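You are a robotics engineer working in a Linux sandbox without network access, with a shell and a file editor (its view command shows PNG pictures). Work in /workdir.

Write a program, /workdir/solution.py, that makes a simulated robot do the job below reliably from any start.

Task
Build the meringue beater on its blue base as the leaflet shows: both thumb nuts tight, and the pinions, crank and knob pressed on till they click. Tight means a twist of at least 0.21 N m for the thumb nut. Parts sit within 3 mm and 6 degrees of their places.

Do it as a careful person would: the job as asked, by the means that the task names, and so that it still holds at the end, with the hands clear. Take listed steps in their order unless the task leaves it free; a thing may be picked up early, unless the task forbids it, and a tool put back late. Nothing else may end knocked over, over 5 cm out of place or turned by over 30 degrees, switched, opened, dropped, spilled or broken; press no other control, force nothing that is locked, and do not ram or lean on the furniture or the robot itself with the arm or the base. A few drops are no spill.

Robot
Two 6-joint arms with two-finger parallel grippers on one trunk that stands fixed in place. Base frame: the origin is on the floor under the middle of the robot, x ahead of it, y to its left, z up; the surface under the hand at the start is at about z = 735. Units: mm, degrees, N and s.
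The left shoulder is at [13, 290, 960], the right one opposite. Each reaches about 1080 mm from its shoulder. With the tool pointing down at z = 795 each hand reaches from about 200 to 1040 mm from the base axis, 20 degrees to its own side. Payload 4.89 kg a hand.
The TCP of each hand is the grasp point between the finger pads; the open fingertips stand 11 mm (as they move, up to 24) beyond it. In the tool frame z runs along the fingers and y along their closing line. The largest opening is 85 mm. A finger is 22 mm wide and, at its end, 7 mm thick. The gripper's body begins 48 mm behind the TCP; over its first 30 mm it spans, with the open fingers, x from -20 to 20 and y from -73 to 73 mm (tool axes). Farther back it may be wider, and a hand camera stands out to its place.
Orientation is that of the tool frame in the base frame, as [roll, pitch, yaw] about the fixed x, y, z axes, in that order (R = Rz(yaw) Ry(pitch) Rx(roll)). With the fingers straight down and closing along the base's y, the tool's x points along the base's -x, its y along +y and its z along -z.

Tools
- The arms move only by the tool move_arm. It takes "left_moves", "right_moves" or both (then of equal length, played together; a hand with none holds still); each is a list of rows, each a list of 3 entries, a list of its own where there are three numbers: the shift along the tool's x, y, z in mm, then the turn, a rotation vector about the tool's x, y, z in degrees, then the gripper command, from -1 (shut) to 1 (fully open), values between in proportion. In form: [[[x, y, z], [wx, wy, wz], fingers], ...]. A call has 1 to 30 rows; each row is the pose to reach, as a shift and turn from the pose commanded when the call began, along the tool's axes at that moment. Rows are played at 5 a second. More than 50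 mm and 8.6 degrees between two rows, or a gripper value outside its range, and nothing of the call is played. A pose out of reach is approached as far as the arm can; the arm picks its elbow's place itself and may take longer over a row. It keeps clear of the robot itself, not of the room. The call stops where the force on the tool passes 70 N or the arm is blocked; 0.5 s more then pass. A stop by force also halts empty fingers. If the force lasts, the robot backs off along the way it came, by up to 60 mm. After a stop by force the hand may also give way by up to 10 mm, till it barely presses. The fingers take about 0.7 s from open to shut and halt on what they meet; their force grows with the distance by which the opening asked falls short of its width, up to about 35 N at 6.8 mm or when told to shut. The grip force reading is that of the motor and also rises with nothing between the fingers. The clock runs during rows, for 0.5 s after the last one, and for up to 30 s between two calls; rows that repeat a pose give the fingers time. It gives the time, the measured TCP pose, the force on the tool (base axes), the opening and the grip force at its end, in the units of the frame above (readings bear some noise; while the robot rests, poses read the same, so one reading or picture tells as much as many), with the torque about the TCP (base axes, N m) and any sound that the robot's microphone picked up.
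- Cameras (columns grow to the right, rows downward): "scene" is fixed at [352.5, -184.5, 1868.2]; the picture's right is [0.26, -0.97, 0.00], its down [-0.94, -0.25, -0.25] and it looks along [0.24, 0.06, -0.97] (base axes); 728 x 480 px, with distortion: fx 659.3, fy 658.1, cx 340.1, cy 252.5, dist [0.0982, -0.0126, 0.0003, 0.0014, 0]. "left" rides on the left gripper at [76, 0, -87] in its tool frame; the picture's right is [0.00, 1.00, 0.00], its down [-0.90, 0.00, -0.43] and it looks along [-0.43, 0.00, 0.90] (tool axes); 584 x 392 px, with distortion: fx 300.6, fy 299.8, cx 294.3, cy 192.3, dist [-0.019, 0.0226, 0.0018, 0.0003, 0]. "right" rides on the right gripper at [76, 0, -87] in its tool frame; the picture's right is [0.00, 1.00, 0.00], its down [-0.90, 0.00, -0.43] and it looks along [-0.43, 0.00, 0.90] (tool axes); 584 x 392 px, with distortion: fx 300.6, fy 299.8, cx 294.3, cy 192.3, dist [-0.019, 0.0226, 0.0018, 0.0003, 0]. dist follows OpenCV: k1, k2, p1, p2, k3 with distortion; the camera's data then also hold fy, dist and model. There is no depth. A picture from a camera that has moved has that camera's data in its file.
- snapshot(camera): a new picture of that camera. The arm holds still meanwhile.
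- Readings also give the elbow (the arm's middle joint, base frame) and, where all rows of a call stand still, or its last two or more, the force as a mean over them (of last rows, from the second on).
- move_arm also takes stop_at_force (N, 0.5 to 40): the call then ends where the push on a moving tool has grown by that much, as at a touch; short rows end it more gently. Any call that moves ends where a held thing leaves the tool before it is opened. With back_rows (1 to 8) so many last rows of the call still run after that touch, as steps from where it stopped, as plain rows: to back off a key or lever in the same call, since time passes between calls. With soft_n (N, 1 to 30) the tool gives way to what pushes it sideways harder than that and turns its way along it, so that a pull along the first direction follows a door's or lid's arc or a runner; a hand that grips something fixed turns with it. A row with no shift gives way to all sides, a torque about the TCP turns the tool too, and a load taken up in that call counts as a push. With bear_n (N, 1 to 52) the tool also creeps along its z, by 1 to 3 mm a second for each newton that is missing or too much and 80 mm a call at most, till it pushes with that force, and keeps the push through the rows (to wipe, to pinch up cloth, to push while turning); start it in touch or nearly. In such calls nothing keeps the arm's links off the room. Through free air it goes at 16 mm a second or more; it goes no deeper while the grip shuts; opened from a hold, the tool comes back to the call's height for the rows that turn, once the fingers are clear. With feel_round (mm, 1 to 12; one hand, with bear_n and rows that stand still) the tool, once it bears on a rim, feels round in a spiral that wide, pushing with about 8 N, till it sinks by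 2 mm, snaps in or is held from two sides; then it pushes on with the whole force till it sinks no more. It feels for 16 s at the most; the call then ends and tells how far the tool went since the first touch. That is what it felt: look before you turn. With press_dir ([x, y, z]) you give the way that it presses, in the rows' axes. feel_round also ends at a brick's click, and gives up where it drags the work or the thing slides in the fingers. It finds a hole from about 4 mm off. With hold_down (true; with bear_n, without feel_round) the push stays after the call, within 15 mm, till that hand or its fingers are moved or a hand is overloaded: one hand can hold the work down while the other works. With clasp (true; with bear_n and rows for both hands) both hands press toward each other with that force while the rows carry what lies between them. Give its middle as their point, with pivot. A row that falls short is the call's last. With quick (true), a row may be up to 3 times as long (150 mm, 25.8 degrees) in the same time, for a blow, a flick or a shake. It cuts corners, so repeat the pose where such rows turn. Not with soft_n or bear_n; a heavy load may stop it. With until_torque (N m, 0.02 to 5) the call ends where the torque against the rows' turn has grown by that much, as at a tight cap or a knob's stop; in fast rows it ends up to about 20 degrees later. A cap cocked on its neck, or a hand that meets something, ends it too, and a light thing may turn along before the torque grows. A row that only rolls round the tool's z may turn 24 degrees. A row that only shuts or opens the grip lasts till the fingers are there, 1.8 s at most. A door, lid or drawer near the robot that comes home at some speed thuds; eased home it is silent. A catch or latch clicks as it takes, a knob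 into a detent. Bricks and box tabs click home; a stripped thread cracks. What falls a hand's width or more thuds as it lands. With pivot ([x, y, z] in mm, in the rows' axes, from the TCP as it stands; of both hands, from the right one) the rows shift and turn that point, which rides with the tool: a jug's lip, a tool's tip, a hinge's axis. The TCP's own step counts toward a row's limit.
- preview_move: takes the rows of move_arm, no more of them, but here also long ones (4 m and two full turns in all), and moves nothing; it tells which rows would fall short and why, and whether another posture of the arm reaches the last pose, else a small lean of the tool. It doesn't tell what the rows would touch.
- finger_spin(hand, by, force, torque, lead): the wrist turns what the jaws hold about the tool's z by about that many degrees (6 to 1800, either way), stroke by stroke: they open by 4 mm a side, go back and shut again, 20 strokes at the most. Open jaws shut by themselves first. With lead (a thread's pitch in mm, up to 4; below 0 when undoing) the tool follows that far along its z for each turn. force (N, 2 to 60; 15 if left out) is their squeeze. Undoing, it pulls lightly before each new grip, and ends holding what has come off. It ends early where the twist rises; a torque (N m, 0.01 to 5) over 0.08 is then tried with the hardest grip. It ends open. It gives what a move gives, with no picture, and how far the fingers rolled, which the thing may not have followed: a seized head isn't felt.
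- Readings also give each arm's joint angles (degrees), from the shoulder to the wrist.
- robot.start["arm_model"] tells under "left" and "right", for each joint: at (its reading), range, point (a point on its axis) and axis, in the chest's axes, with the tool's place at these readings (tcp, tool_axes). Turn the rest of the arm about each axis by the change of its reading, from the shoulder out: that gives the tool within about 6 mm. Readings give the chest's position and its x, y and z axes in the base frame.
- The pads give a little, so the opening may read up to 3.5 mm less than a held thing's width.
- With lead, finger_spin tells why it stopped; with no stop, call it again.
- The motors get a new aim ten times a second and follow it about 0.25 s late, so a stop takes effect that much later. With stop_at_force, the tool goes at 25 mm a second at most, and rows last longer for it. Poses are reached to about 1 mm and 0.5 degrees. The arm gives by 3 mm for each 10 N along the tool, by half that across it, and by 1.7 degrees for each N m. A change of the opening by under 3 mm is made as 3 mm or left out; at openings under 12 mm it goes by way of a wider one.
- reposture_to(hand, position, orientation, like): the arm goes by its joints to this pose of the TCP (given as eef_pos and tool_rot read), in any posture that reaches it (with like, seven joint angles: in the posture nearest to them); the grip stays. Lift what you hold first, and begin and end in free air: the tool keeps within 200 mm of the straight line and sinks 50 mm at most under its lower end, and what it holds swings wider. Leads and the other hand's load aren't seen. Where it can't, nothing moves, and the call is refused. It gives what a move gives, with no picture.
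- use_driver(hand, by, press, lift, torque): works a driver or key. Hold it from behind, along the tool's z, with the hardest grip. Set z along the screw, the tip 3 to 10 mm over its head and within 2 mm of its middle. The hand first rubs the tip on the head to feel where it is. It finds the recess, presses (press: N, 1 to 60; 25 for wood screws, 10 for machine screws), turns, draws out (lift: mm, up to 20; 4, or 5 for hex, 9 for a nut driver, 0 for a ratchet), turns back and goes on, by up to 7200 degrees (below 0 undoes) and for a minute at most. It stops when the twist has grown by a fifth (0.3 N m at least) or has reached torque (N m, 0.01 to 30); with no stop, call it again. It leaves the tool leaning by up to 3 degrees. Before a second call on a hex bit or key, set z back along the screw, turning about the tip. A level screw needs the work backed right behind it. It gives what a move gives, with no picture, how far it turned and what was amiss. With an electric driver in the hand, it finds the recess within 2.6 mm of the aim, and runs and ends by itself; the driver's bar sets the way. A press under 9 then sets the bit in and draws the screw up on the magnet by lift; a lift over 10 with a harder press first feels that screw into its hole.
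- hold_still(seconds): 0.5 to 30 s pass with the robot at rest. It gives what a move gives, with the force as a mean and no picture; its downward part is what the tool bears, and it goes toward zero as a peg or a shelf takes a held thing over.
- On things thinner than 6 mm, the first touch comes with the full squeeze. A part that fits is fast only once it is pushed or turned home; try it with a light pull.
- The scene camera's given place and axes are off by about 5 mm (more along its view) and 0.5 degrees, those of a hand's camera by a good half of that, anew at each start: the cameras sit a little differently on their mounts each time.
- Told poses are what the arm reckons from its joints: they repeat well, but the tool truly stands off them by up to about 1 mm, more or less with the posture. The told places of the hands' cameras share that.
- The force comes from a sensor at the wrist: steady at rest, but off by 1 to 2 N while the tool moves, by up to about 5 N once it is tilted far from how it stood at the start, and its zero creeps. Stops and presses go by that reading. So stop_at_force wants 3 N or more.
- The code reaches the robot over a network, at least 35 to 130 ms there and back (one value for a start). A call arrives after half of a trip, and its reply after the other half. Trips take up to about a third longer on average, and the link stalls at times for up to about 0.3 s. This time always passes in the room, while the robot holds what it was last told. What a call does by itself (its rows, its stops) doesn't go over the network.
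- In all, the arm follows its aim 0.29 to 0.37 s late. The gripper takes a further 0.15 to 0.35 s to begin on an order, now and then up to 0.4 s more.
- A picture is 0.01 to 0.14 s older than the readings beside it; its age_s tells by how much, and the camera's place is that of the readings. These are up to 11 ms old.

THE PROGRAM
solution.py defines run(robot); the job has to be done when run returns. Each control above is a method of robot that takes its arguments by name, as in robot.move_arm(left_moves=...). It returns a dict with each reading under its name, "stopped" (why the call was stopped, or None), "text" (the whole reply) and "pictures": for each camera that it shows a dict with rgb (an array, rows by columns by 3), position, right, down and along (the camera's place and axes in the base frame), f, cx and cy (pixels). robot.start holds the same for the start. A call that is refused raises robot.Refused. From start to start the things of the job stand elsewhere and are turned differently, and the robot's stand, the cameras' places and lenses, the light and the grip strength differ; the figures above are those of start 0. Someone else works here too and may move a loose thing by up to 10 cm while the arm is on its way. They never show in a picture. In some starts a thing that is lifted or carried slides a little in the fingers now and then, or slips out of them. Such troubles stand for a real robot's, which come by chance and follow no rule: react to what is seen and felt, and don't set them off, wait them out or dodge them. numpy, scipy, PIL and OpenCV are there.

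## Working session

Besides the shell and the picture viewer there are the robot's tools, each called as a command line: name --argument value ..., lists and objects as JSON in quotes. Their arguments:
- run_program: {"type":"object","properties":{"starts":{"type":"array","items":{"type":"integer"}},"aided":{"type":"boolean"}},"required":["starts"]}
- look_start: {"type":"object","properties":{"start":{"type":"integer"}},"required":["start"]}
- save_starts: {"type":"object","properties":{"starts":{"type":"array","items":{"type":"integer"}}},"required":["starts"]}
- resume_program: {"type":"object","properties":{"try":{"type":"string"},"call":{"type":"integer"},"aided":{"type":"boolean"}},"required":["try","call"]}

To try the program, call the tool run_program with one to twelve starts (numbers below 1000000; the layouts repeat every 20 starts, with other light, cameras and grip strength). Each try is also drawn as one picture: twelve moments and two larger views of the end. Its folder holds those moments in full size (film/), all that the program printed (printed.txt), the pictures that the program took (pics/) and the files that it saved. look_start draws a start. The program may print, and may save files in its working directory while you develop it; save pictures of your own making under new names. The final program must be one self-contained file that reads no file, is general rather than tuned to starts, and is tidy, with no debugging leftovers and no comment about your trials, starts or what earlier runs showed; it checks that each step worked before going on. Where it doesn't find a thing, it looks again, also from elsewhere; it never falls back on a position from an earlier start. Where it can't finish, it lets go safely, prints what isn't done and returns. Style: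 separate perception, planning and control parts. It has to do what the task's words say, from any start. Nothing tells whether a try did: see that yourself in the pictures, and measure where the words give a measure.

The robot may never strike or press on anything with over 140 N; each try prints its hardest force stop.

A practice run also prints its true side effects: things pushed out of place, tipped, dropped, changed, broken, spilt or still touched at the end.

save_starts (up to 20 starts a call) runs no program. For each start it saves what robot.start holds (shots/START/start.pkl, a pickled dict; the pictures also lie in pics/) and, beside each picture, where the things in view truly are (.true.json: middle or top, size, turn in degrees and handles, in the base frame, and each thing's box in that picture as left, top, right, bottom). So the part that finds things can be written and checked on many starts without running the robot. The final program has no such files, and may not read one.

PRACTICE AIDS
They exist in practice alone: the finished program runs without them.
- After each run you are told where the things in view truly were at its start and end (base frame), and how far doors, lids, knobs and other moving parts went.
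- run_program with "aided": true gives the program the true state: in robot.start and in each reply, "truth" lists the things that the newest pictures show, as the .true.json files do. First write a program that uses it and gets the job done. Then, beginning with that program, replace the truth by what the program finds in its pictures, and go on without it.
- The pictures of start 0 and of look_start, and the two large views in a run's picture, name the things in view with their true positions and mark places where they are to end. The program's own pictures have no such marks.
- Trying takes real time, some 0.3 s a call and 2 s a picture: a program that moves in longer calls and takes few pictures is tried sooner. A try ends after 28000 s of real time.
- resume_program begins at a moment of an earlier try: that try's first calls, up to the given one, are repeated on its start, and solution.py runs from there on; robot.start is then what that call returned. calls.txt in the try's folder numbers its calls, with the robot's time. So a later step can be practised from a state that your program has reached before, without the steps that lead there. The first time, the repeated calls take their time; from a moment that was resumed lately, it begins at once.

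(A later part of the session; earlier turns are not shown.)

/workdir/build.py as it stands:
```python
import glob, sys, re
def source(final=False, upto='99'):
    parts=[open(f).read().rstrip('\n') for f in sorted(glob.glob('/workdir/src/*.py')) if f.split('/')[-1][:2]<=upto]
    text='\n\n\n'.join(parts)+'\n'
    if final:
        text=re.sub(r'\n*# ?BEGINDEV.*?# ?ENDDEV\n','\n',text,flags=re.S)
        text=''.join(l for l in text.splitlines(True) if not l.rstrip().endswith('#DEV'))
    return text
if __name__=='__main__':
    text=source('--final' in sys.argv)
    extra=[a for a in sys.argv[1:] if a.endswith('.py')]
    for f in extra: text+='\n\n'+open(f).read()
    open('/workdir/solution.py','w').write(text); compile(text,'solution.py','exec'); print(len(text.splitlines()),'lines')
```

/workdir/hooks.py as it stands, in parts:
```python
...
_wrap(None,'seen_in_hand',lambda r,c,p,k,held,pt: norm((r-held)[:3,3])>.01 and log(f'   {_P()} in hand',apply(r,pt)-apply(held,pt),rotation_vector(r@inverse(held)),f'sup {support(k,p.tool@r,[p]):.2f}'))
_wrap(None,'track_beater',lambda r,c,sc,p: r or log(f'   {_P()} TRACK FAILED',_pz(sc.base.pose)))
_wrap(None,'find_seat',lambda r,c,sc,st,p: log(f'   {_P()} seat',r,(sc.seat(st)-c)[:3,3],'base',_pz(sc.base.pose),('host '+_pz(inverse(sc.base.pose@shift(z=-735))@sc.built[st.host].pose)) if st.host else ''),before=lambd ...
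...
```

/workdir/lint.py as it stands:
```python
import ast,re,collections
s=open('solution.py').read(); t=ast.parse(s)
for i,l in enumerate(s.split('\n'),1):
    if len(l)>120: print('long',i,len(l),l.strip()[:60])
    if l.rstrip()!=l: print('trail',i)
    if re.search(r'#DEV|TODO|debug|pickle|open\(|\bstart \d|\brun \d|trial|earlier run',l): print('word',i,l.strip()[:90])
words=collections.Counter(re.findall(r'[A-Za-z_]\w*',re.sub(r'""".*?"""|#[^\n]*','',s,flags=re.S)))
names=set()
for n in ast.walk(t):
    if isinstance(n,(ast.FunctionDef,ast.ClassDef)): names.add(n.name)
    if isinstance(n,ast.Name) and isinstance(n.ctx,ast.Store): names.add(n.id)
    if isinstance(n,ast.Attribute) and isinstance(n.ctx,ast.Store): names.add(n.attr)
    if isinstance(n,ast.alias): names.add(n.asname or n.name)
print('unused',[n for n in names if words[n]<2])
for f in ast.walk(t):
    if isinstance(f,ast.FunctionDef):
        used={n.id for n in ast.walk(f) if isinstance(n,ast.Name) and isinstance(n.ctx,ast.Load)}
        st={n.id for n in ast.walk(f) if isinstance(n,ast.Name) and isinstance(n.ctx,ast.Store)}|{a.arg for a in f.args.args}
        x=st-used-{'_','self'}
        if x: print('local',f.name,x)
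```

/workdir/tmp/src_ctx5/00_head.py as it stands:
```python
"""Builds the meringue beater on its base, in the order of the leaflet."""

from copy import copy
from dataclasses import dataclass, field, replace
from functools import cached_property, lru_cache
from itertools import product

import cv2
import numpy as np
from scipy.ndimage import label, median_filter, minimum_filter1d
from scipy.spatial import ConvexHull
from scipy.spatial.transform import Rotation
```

```bash
cd /workdir && sed -i "s/lambda r,c,sc,p: r or log(f'   {_P()} TRACK FAILED'/lambda r,c,sc,p,*a: r or log(f'   {_P()} TRACK FAILED'/" hooks.py && sed -n 43p hooks.py && python3 build.py --final && python3 lint.py && cp solution.py tmp/final_a.py && cat src/00_head.py src/50_control.py
```

```text
_wrap(None,'track_beater',lambda r,c,sc,p,*a: r or log(f'   {_P()} TRACK FAILED',_pz(sc.base.pose)))
2588 lines
unused ['__call__']
"""Builds the meringue beater on its base, in the order of the leaflet."""

from contextlib import suppress
from copy import copy
from dataclasses import dataclass, field, replace
from functools import cached_property, lru_cache
from itertools import product

import cv2
import numpy as np
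from scipy.ndimage import label, median_filter, minimum_filter1d
from scipy.spatial import ConvexHull
from scipy.spatial.transform import Rotation
# ----------------------------------------------------------------------------
# Control: one arm with its gripper and camera
# ----------------------------------------------------------------------------

ROWS_PER_CALL = 30
TOUCH = 6.0                 # N; a guarded move ends at this push
PRESS_FORCES = (20, 30, 40, 47, 52)
BEDDING_FORCES = (30, 40, 50)
NUT_TORQUE, NUT_PITCH = 0.3, 1.25


class Trouble(Exception):
    """Something did not go as planned."""


class Slip(Trouble):
    """What the hand held has left it."""


class Hand:
    def __init__(self, robot, name, side):
        self.robot, self.name, self.arm = robot, name, Arm(side)
        self.mount, self.mount_quality = NOMINAL_MOUNT, 0.0
        self.load = self.grip = self.held = None
        self.clicked = False
        self.read(robot.start)
        self.opening = FULL_OPENING

    def read(self, reply):
        angles = reply[f'{self.name}_tool_rot']
        self.tool = pose(reply[f'{self.name}_eef_pos'], Rotation.from_euler('xyz', angles, degrees=True).as_matrix())
        self.width = reply[f'{self.name}_width']
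        self.force = np.array(reply[f'{self.name}_ft_force'])
        self.stopped = reply.get('stopped')
        self.clicked |= any(sound in str(reply.get('heard')) for sound in ('snap', 'click'))
        if self.load:
            self.load.pose = self.tool @ self.held

    def holds(self, grip):
        return max(grip.width - 4, 1) < self.width < grip.width + 3

    def play(self, poses, **options):
        """Moves through closely spaced poses. Returns whether it got to the last one."""
        fingers = float(np.clip(2 * self.opening / FULL_OPENING - 1, -1, 1))
        for first in range(0, len(poses), ROWS_PER_CALL):
            steps = [inverse(self.tool) @ T for T in poses[first:first + ROWS_PER_CALL]]
            rows = [[step[:3, 3].tolist(), rotation_vector(step).tolist(), fingers] for step in steps]
            self.read(self.robot.move_arm(**{f'{self.name}_moves': rows}, **options))
            if self.load and not self.holds(self.grip):
                raise Slip(f'the {self.load.kind.name} slipped out of the fingers')
            if self.stopped:
                return False
        return True

    def rows_to(self, target, step):
        way = inverse(self.tool) @ target
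        count = int(max(norm(way[:3, 3]) / step, norm(rotation_vector(way)) / ROW_TURN)) + 1
        return [blend(self.tool, target, (k + 1) / count) for k in range(count)]

    def off(self, target):
        return norm((target - self.tool)[:3, 3])

    def follow(self, rows):
        """Moves through rows that should touch nothing, and comes to rest."""
        arrived = self.play(rows + rows[-1:])
        if arrived and self.off(rows[-1]) > 1.5:
            arrived = self.play([self.tool] * 2) and self.play(self.rows_to(rows[-1], 8))
        if not arrived or self.off(rows[-1]) > 4:
            raise Trouble(f'the {self.name} hand was held up on its way')

    def move(self, target, step=8.0):
        self.follow(self.rows_to(target, step))

    def feel(self, target, step=4.0, force=TOUCH):
        """Moves straight toward a pose until it touches something. Returns how far short it stays."""
        self.play(self.rows_to(target, step) + [target], stop_at_force=force)
        return self.off(target)

    def bear(self, force, rows=6, **options):
        """Pushes straight down with a force."""
        self.play([self.tool] * rows, bear_n=force, press_dir=(-UP @ self.tool[:3, :3]).tolist(), **options)

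    def sink(self, force):
        """Pushes straight down with a force for as long as the tool gives way."""
        for _ in range(8):
            before = self.tool[2, 3]
            self.bear(force)
            if before - self.tool[2, 3] < 2:
                break

    def slide(self, way):
        """Moves sideways while it bears on what lies under the fingertips."""
        self.play([self.tool] * 3 + self.rows_to(shift(*way) @ self.tool, 4), bear_n=8)

    def set_jaws(self, opening):
        if abs(opening - self.opening) > 1:
            self.opening = opening
            self.play([self.tool] * 3)

    def take(self, body, grip):
        """Shuts the fingers on a body, which centres it between them."""
        x, _, z = apply(inverse(self.tool) @ body.pose, grip.point) - apply(grip.held, grip.point)
        self.set_jaws(0)
        if not self.holds(grip):
            raise Trouble(f'the fingers missed the {body.kind.name}')
        self.load, self.grip, self.held = body, grip, shift(x, 0, z) @ grip.held

    def let_go(self):
        self.load = None
        self.set_jaws(self.grip.opening)

    def press_home(self):
        """Pushes harder and harder until something has clicked."""
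        for force in PRESS_FORCES:
            self.bear(force, rows=8)
            if self.clicked:
                break

    def twist(self, degrees):
        """Turns what stands between the open fingers, as far as it goes lightly."""
        self.set_jaws(0)
        target = self.tool @ turn(z=degrees)
        self.play(self.rows_to(target, 8) + [target], until_torque=0.15)
        self.let_go()

    def spin(self, degrees):
        """Screws down what lies between the fingers. Returns whether it came tight."""
        self.read(self.robot.finger_spin(hand=self.name, by=degrees, force=15, torque=NUT_TORQUE, lead=NUT_PITCH))
        self.opening = self.width
        return 'torque' in (self.stopped or '')

    def shoot(self):
        data = self.robot.snapshot(camera=self.name)['pictures'][self.name]
        return Picture(data, self.tool, self.mount, self.width)

    def calibrate(self, pictures):
        """Learns how the camera sits from pictures of the open hand, and returns them corrected."""
        mount, quality = find_mount([picture.data for picture in pictures])
        if quality > self.mount_quality:
            self.mount, self.mount_quality = mount, quality
        return [Picture(picture.data, picture.tool, self.mount, picture.opening) for picture in pictures]
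```

```bash
cd /workdir && sed -n 1,270p src/60_job.py
```

```text
# ----------------------------------------------------------------------------
# The job: look, take, set in, check
# ----------------------------------------------------------------------------

SURVEY_X, SURVEY_Y, SURVEY_Z = (350, 610, 840), 230, 1060
ATTEMPTS = 14
PROBES = [(0, 0), (1.6, 0), (-1.6, 0), (0, 1.4), (0, -1.4), (3.2, 0), (-3.2, 0)]    # along the view, and across it
LONGEST_SLIDE = 28.0        # a part hangs at most this much lower in the fingers than believed
ARM_GIVE = 4.0              # a pulling hand lags this far behind its aim


class Job:
    def __init__(self, robot):
        self.robot, self.scene = robot, Scene()
        self.hands = [Hand(robot, 'left', 1), Hand(robot, 'right', -1)]
        self.arms = [hand.arm for hand in self.hands]
        self.goal = pose()      # of the latest way that a hand set out on
        self.surveys = 0
        self.finished = []      # the steps whose part has clicked or come tight
        self.done = []

    # -- getting about --

    def hand_of(self, move):
        return self.hands[self.arms.index(move.arm)]

    def router(self, hand):
        return Router(self.scene, hand.arm, hand.width, hand.load, hand.held)

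    def travel(self, hand, goal, opening):
        self.goal = goal
        if opening < hand.opening:
            hand.set_jaws(opening)
        rows = self.router(hand).rows(hand.tool, goal)
        if rows is None:
            raise Trouble(f'the {hand.name} hand has no free way')
        hand.follow(rows)
        hand.set_jaws(opening)

    def park(self, hand):
        home = shift(310, 450 * hand.arm.side, 1080) @ turn(y=180)
        if hand.off(home) > 10:
            self.travel(hand, home, FULL_OPENING)

    def go(self, hand, goal, opening):
        """Brings a hand to a pose, once the other one is out of its way."""
        for other in self.hands:
            if other is not hand:
                self.park(other)
        self.travel(hand, goal, opening)

    def back_off(self, hand):
        """Draws the open hand back along its fingers."""
        away = hand.arm.backed_off(hand.tool)
        hand.play(hand.rows_to(hand.arm.nearest(hand.tool @ shift(z=-STRAIGHT)), 5))
        hand.move(away, 12)

    # -- looking --

    def look(self, body, distance, hand=None, count=1):
        """Pictures of a body from about that distance, from different sides."""
        marks = apply(body.pose, body.kind.shape.skin[::len(body.kind.shape.skin) // 30 + 1])
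        ignore = self.scene.beater if body.kind is BASE else [body]
        options = [(cost + 6 * (hand not in (None, each)), each, tool) for each in self.hands
                   for cost, tool in viewpoints(self.scene, each.arm, body.middle, distance, marks, ignore)]
        pictures = []
        for _, each, tool in sorted(options, key=lambda option: option[0]):
            eye = (tool @ each.mount)[:3, 3]
            if len(pictures) < count and all(norm(eye - picture.eye) > 0.4 * distance for picture in pictures):
                if Router(self.scene, each.arm, FULL_OPENING).rows(each.tool, tool):
                    self.go(each, tool, FULL_OPENING)
                    pictures.append(each.shoot())
                    hand = each
        if not pictures:
            raise Trouble(f'no camera gets a view of the {body.kind.name}')
        return pictures

    def locate(self, body, hand=None):
        """Looks closely at a body on the bench, and round about if it has gone. Returns the pictures."""
        if body.kind is BASE:
            return self.find_beater(hand)
        near = 130 + 0.55 * body.kind.shape.size
        for distance in (near, 300, near):
            pictures = self.look(body, distance, hand, count=2)
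            T, before = find_near(self.scene, body, pictures, self.scene.others(body)), body.middle
            if T is not None:
                self.scene.put(body, T)
                if distance == near and norm(body.middle - before) < 40:
                    return pictures
            elif distance != near:
                break
        self.scene.forget(body)
        raise Trouble(f'the {body.kind.name} is not where it was')

    def bench_pictures(self):
        """Pictures of the whole bench from above, with the hands turned differently each time."""
        roll, pictures = (0, 60, -60)[self.surveys % 3], []
        self.surveys += 1
        for hand in self.hands:
            shots = []
            for x in SURVEY_X:
                tool = shift(x, SURVEY_Y * hand.arm.side, SURVEY_Z) @ turn(z=roll * hand.arm.side) @ turn(y=180)
                self.go(hand, hand.arm.nearest(tool), FULL_OPENING)
                shots.append(hand.shoot())
            pictures += hand.calibrate(shots)
        return pictures

    def pick_out(self, kind, overview):
        """Adds to the scene the lacking things of a kind that an overview shows; doubtful ones after a closer look."""
        scene, looked_at = self.scene, []
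        for score, T in scene.detect(overview, kind, scene.bodies):
            body = Body(kind, T)
            if scene.lacks(kind) and score >= 0.6 * kind.sure and not overlaps(body, scene.bodies + looked_at):
                if score < kind.sure and len(looked_at) < 3:
                    looked_at.append(body)
                    T = None
                    with suppress(Trouble):
                        T = find_near(scene, body, self.look(body, 230, count=2), scene.bodies)
                elif score < kind.sure:
                    break
                if T is not None:
                    scene.put(body, T)

    def survey(self):
        """Looks for everything that is lacking."""
        scene = self.scene
        try:
            scene.floor = BENCH_Z + scene.unknown_height()
            pictures = self.bench_pictures()
            if scene.lacks(LEAFLET):
                scene.bench = find_bench(Overview(pictures, *WHOLE_AREA))
            for kind in filter(scene.lacks, SEARCH_ORDER):
                scene.floor = BENCH_Z + scene.unknown_height()
                self.pick_out(kind, scene.overview(pictures, *WHOLE_AREA, scene.bodies))
        finally:
            scene.floor = BENCH_Z
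        return pictures

    def find_beater(self, hand=None):
        """Finds the beater after it has been moved."""
        pictures = self.look(self.scene.base, 330, hand, count=2)
        if not (find_beater(self.scene, pictures) or track_beater(self.scene, pictures)):
            raise Trouble('the beater is not where it was')
        return pictures

    def sight(self, hand, step=None):
        """Checks, from where the hand is, how its load and the beater stand."""
        picture, scene = hand.shoot(), self.scene
        if hand.load:
            hand.held = seen_in_hand(picture, hand.load.kind, hand.held, hand.grip.point)
            hand.load.pose = hand.tool @ hand.held
            if norm(rotation_vector(inverse(hand.grip.held) @ hand.held)) > 12:
                hand.grip = replace(hand.grip, held=hand.held)
                raise Trouble(f'the {hand.load.kind.name} has swung in the fingers')
        if step and not find_seat(scene, step, [picture]):
            scene.beater_lost = True
            raise Trouble('the beater is not where it was')

    def inspect_seat(self, hand, step):
        """Looks at the place for a step's part from above."""
        body = self.scene.built.get(step.host, self.scene.base)
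        if not find_seat(self.scene, step, self.look(body, 150 + 0.55 * body.kind.shape.size, hand, count=2)):
            self.find_beater(hand)

    # -- handling --

    def grasp(self, hand, move):
        """Finds the body of a planned move precisely and shuts the hand on it."""
        scene, body, grip = self.scene, move.body, move.grip
        pictures = self.locate(body, hand)
        pick = stance(scene, hand.arm, body, Spot(body.pose), grip)[1]
        if pick is None or body.loose and not lifts_freely(scene, body):
            raise Trouble(f'the {body.kind.name} cannot be taken that way')
        self.go(hand, hand.arm.backed_off(pick), grip.opening)
        motion = refit_loose(scene, body, hand.shoot(), pictures)
        if motion is None:
            raise Trouble(f'the {body.kind.name} has moved')
        body.pose, pick = motion @ body.pose, motion @ pick
        self.close_in(hand, pick, grip)
        hand.take(body, grip.spun(inverse(pick) @ body.pose))

    def close_in(self, hand, tool, grip):
        """Brings the open fingers round a part, feeling its way."""
        hand.grip = grip
        if hand.feel(tool @ shift(z=-STRAIGHT), 5) > 3 or hand.feel(tool, 3) > 2.5:
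            raise Trouble('the fingers met something on their way in')

    def carry(self, move, step=None):
        """Takes a part and sets it down on the bench or into the beater."""
        hand = self.hand_of(move)
        if move.spot.seat and move.grip.lean > 20:
            self.inspect_seat(hand, step)
        self.grasp(hand, move)
        hand.move(self.router(hand).lift_off(hand.tool), 4)
        if move.spot.seat:
            self.set_in(hand, step, self.hover_over_seat(hand, step))
        else:
            self.set_down(hand, move.spot)

    def drag(self, move):
        """Slides a part along the bench under the shut fingertips."""
        hand, body = self.hand_of(move), move.body
        self.go(hand, hand.arm.backed_off(move.pick), 0)
        hand.feel(move.pick @ shift(z=-10), 5)
        hand.feel(move.pick @ shift(z=6), 1.5)
        hand.slide((move.spot.pose - body.pose)[:3, 3])
        self.back_off(hand)
        self.scene.put(body, move.spot.pose)
        self.locate(body, hand)

    def hover(self, hand, spot, height):
        """Brings the load over a spot. Returns the turn about its axis with which it goes there."""
        tool = stance(self.scene, hand.arm, hand.load, spot, hand.grip)[1]
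        if tool is None:
            raise Trouble(f'the {hand.load.kind.name} cannot be set down that way')
        aim = tool @ hand.grip.held
        self.go(hand, hand.arm.nearest(shift(z=height) @ aim @ inverse(hand.held)), 0)
        return inverse(spot.pose) @ aim

    def hover_over_seat(self, hand, step):
        """The same for the load's seat, with a look at both."""
        spot = Spot(self.scene.seat(step), step.rise, seat=True)
        spin = self.hover(hand, spot, max(step.rise + 22, 205 - step.seat[2]))
        self.sight(hand, step)
        return spin

    def set_down(self, hand, spot):
        body = hand.load
        aim = spot.pose @ self.hover(hand, spot, 45)
        self.sight(hand)
        hand.feel(shift(z=8) @ aim @ inverse(hand.held), 5)
        hand.feel(shift(z=-3) @ aim @ inverse(hand.held), 1.5, 4)
        if body.pose[2, 3] > aim[2, 3] + LONGEST_SLIDE:
            raise Trouble('something lies where the part was to be set down')
        hand.let_go()
        self.scene.put(body, aim if spot.settled is None else spot.settled)
        self.back_off(hand)

    def set_in(self, hand, step, spin):
        """Lowers the held part onto its seat and lets go of it."""
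        body = hand.load
        try:
            if not any(self.lower(hand, step, spin, probe) for probe in (PROBES if step.probe else [(0, 0)] * 3)):
                raise Trouble(f'the {step.name} does not go in')
        except Slip:
            body.pose = self.scene.seat(step) @ spin
        hand.let_go()
        self.scene.build_in(step, body)
        self.back_off(hand)

    def lower(self, hand, step, spin, probe):
        """One go at sinking the held part from just above the beater. Returns whether it sank."""
        ahead = unit((hand.tool @ hand.mount)[:3, 2] * (1, 1, 0))
        offset = probe[0] * ahead + probe[1] * np.cross(UP, ahead)

        def tool(height):
            return shift(*(offset + height * UP)) @ self.scene.seat(step) @ spin @ inverse(hand.held)

        def height():
            return (hand.load.pose - self.scene.seat(step))[2, 3]

        def push_home():
            if step.push and height() < step.slack + 6:
                hand.sink(step.push)

        hand.feel(tool(step.rise), 5)
        self.sight(hand, step)
        hand.feel(tool(step.rise - 3))
        hand.feel(tool(-4), 2 if step.rise < 70 else 4, 4 if step.probe else TOUCH)
        if height() > step.slack:
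```

```bash
cd /workdir && sed -n 270,520p src/60_job.py
```

```text
        if height() > step.slack:
            hand.sink(6 if step.probe else 10)
        push_home()
        if height() > step.slack and not step.probe:
            hand.bear(10, feel_round=3)
            push_home()
        if height() <= step.slack and not (step.probe and height() < -3):
            return True
        hand.feel(shift(z=step.rise - height()) @ hand.tool, 3, 15)
        return False

    def reach_for(self, step, choice):
        """Brings a hand to just above a part on the beater. Returns the hand, its pose on the part, and the grip."""
        body = self.scene.built[step.name]
        move = plan_hold(self.scene, self.arms, step, choice)
        if move is None:
            self.bring_within_reach()
            raise Trouble(f'no hand reaches the {step.name}')
        hand, before = self.hand_of(move), body.pose
        self.go(hand, hand.arm.backed_off(move.pick), move.grip.opening)
        self.sight(hand, step)
        return hand, shift(*(body.pose - before)[:3, 3]) @ move.pick, move.grip

    def set_in_anew(self, step):
        """Takes a part that has stuck on its way down, and lowers it again."""
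        hand, tool, grip = self.reach_for(step, step.kind.grips)
        body = self.scene.built[step.name]
        self.close_in(hand, tool, grip)
        hand.take(body, grip.spun(inverse(tool) @ body.pose))
        self.scene.take_out(step)
        self.set_in(hand, step, turn(z=heading(body.pose) - heading(self.scene.base.pose) if body.kind.round else 0))
        return hand

    def check_seated(self, hand, step, slack):
        """Looks whether a step's part sits in its place, at most `slack` too high. Raises if it has gone."""
        scene, body = self.scene, self.scene.built[step.name]
        if shows_built(scene, step, [hand.shoot()]) and sits_well(scene, step, slack):
            return True
        pictures = self.look(body, 150 + 0.55 * body.kind.shape.size, hand, count=2)
        if not track_beater(scene, pictures):
            pictures = self.find_beater(hand)
        if not shows_built(scene, step, pictures):
            scene.take_out(step)
            scene.drop(body)
            self.finished = [other for other in self.finished if other is not step]
            raise Trouble(f'the {step.name} is not on the beater')
        return sits_well(scene, step, slack)

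    def touch(self, step, grip):
        """Sets the fingertips on a step's part. Returns the hand."""
        hand, tool, _ = self.reach_for(step, [grip])
        home = shift(z=(self.scene.seat(step) - self.scene.built[step.name].pose)[2, 3]) @ tool
        hand.feel(tool @ shift(z=-10), 5)
        hand.feel(home @ shift(z=6), 1.5)
        if not -4 < (hand.tool - home)[2, 3] < step.slack + 4:
            raise Trouble(f'the fingertips missed the {step.name}')
        return hand

    def bed_in(self, step):
        """Pushes a snug part down, harder and from another side each time that it stays high."""
        for force in BEDDING_FORCES:
            hand = self.touch(step, step.bed)
            self.scene.shunned.append(self.goal)
            hand.sink(force)
            self.back_off(hand)
            if self.check_seated(hand, step, 1.5):
                break

    def press(self, step):
        hand = self.touch(step, step.press)
        hand.press_home()
        self.back_off(hand)
        if not any(each.clicked for each in self.hands):
            raise Trouble(f'the {step.name} did not click')
        return hand

    def screw(self, step):
        hand, tool, grip = self.reach_for(step, [step.screw])
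        self.close_in(hand, tool, grip)
        tight = any(hand.spin(720) for _ in range(6))
        body = self.scene.built[step.name]
        body.pose = shift(z=(hand.tool - tool)[2, 3]) @ body.pose
        self.back_off(hand)
        if not tight:
            raise Trouble(f'the {step.name} did not come tight')
        return hand

    def square_crank(self):
        """Turns the crank back along the bridge, as the leaflet has it, if it has swung off."""
        scene, step = self.scene, STEP_NAMED['crank']
        self.inspect_seat(None, STEP_NAMED['knob'])
        angle = wrap(heading(scene.built[step.name].pose) - heading(scene.base.pose))
        if abs(angle) > 2.5:
            hand, tool, grip = self.reach_for(step, [grip for grip in CRANK.grips if tilt(grip.held) > 179])
            self.close_in(hand, tool, grip)
            hand.twist(angle)
            self.back_off(hand)
            self.inspect_seat(hand, STEP_NAMED['knob'])

    # -- the steps --

    def take_stock(self):
        """Finds all things, and which side of the base is its front."""
        pictures = self.survey()
        if any(self.scene.lacks(kind) for kind in SEARCH_ORDER):
            pictures += self.survey()
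        if self.scene.lacks(BASE):
            raise Trouble('the base is not to be found')
        base = self.scene.base
        evidence = front_evidence(base, pictures, self.scene.others(base))
        if abs(evidence) < 0.2:
            evidence += front_evidence(base, self.look(base, 240, count=3), self.scene.others(base))
        if evidence < 0:
            base.pose = base.pose @ turn(z=180)

    def bring_within_reach(self):
        """Draws the base nearer where the hands could not press or screw on it."""
        scene = self.scene
        goal = tow_goal(scene, self.arms)
        for _ in range(5):
            move = out_of_reach(self.arms, scene.base.pose) > 1 and (
                plan_tow(scene, self.arms, goal) or plan_tow(scene, self.arms, tow_goal(scene, self.arms)))
            if not move:
                break
            hand, way = self.hand_of(move), (move.spot.pose - scene.base.pose)[:3, 3]
            self.grasp(hand, move)
            hand.feel(shift(*(way + ARM_GIVE * unit(way))) @ hand.tool, 2, 35)
            hand.let_go()
            self.back_off(hand)
            self.find_beater(hand)

    def make_room(self):
        """Moves the parts that the growing beater would hem in."""
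        for body in hemmed_in(self.scene, self.arms):
            move = move_aside(self.scene, self.arms, body)
            if move:
                self.carry(move)

    def bring(self, step):
        """Brings a step's part to its seat, by way of the bench where need be. Returns the hand that did."""
        scene, looked = self.scene, False
        for _ in range(8):
            move = plan_step(scene, self.arms, step)
            if move and move.grip is step.kind.drag:
                self.drag(move)
            elif move:
                self.carry(move, step)
                if move.spot.seat:
                    return self.hand_of(move)
            elif looked:
                break
            elif scene.lacks(step.kind):
                self.survey()
            else:
                self.locate(next(body for body in scene.all(step.kind) if body.loose))
            looked = not move
        raise Trouble(f'the {step.kind.name} cannot be found or taken')

    def fit_part(self, step):
        """Does one step of the leaflet, or what is left of it."""
        hand = self.hands[0] if step.name in self.scene.built else self.bring(step)
        if not self.check_seated(hand, step, step.slack + 1.5):
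            if step in self.finished or not self.check_seated(self.set_in_anew(step), step, step.slack + 2.5):
                raise Trouble(f'the {step.name} does not sit in its place')
        if step.bed:
            self.bed_in(step)
        if step.press or step.screw:
            hand = self.press(step) if step.press else self.screw(step)
            self.finished.append(step)
            if not self.check_seated(hand, step, 5.5 if step.press else 3.5):
                raise Trouble(f'the {step.name} is not down on its seat')

    def put_away(self, hand):
        """Sets the held part down on a free place of the bench."""
        hand.feel(hand.arm.nearest(shift(z=25) @ hand.tool), 4, 15)
        spots = [(stance(self.scene, hand.arm, hand.load, spot, hand.grip)[0] + spot.risk, spot)
                 for spot in bench_spots(self.scene, hand.load)]
        if not spots:
            raise Trouble('there is no free place on the bench')
        self.set_down(hand, min(spots, key=lambda option: option[0])[1])

    def recover(self):
        """Leaves both hands empty and clear of things, and finds what has been lost."""
        scene = self.scene
        for hand in self.hands:
            body = hand.load
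            if body and body.loose and hand.holds(hand.grip):
                self.put_away(hand)
            elif body:
                hand.let_go()
                if body.loose:
                    scene.drop(body)
            if min(gaps(scene, hand.arm, hand.tool[None], hand.width, leeway=5))[0] < 15:
                hand.set_jaws(max(hand.grip.opening if hand.grip else 0, hand.opening))
                self.back_off(hand)
            if body and body.loose:
                self.locate(body, hand)
        if scene.beater_lost:
            self.find_beater()
            scene.beater_lost = False

    def persist(self, action, *arguments):
        """Tries an action again and again, tidying up after each trouble and shunning what led to it."""
        self.scene.shunned.clear()
        for attempt in range(ATTEMPTS):
            try:
                if attempt:
                    self.recover()
                return action(*arguments)
            except Exception as trouble:
                reason = str(trouble) if isinstance(trouble, Trouble) else repr(trouble)
                print(f'Trouble: {reason}.')
                self.scene.shunned.append(self.goal)
        raise Trouble(reason)

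    def build(self):
        self.persist(self.take_stock)
        self.persist(self.bring_within_reach)
        with suppress(Trouble):
            self.persist(self.make_room)
        for step in STEPS:
            for hand in self.hands:
                hand.clicked = False
            self.persist(self.fit_part, step)
            self.done.append(step)
            if step.kind is CRANK:
                with suppress(Trouble):
                    self.persist(self.square_crank)

    def stand_clear(self):
        """Leaves both hands empty and out of the way. A part that finds no better place is set straight down."""
        with suppress(Trouble):
            self.persist(self.recover)
        for hand in self.hands:
            with suppress(Trouble):
                if hand.load:
                    hand.feel(shift(z=BENCH_Z - hand.tool[2, 3]) @ hand.tool)
                    hand.let_go()
                    self.back_off(hand)
                self.persist(self.park, hand)


def run(robot):
    job = Job(robot)
    try:
        job.build()
    except Trouble as trouble:
        print(f'Gave up: {trouble}.')
    job.stand_clear()
    missing = [step.name for step in STEPS if step not in job.done]
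    print(f'Not done: {", ".join(missing)}.' if missing else 'The beater is built.')
```

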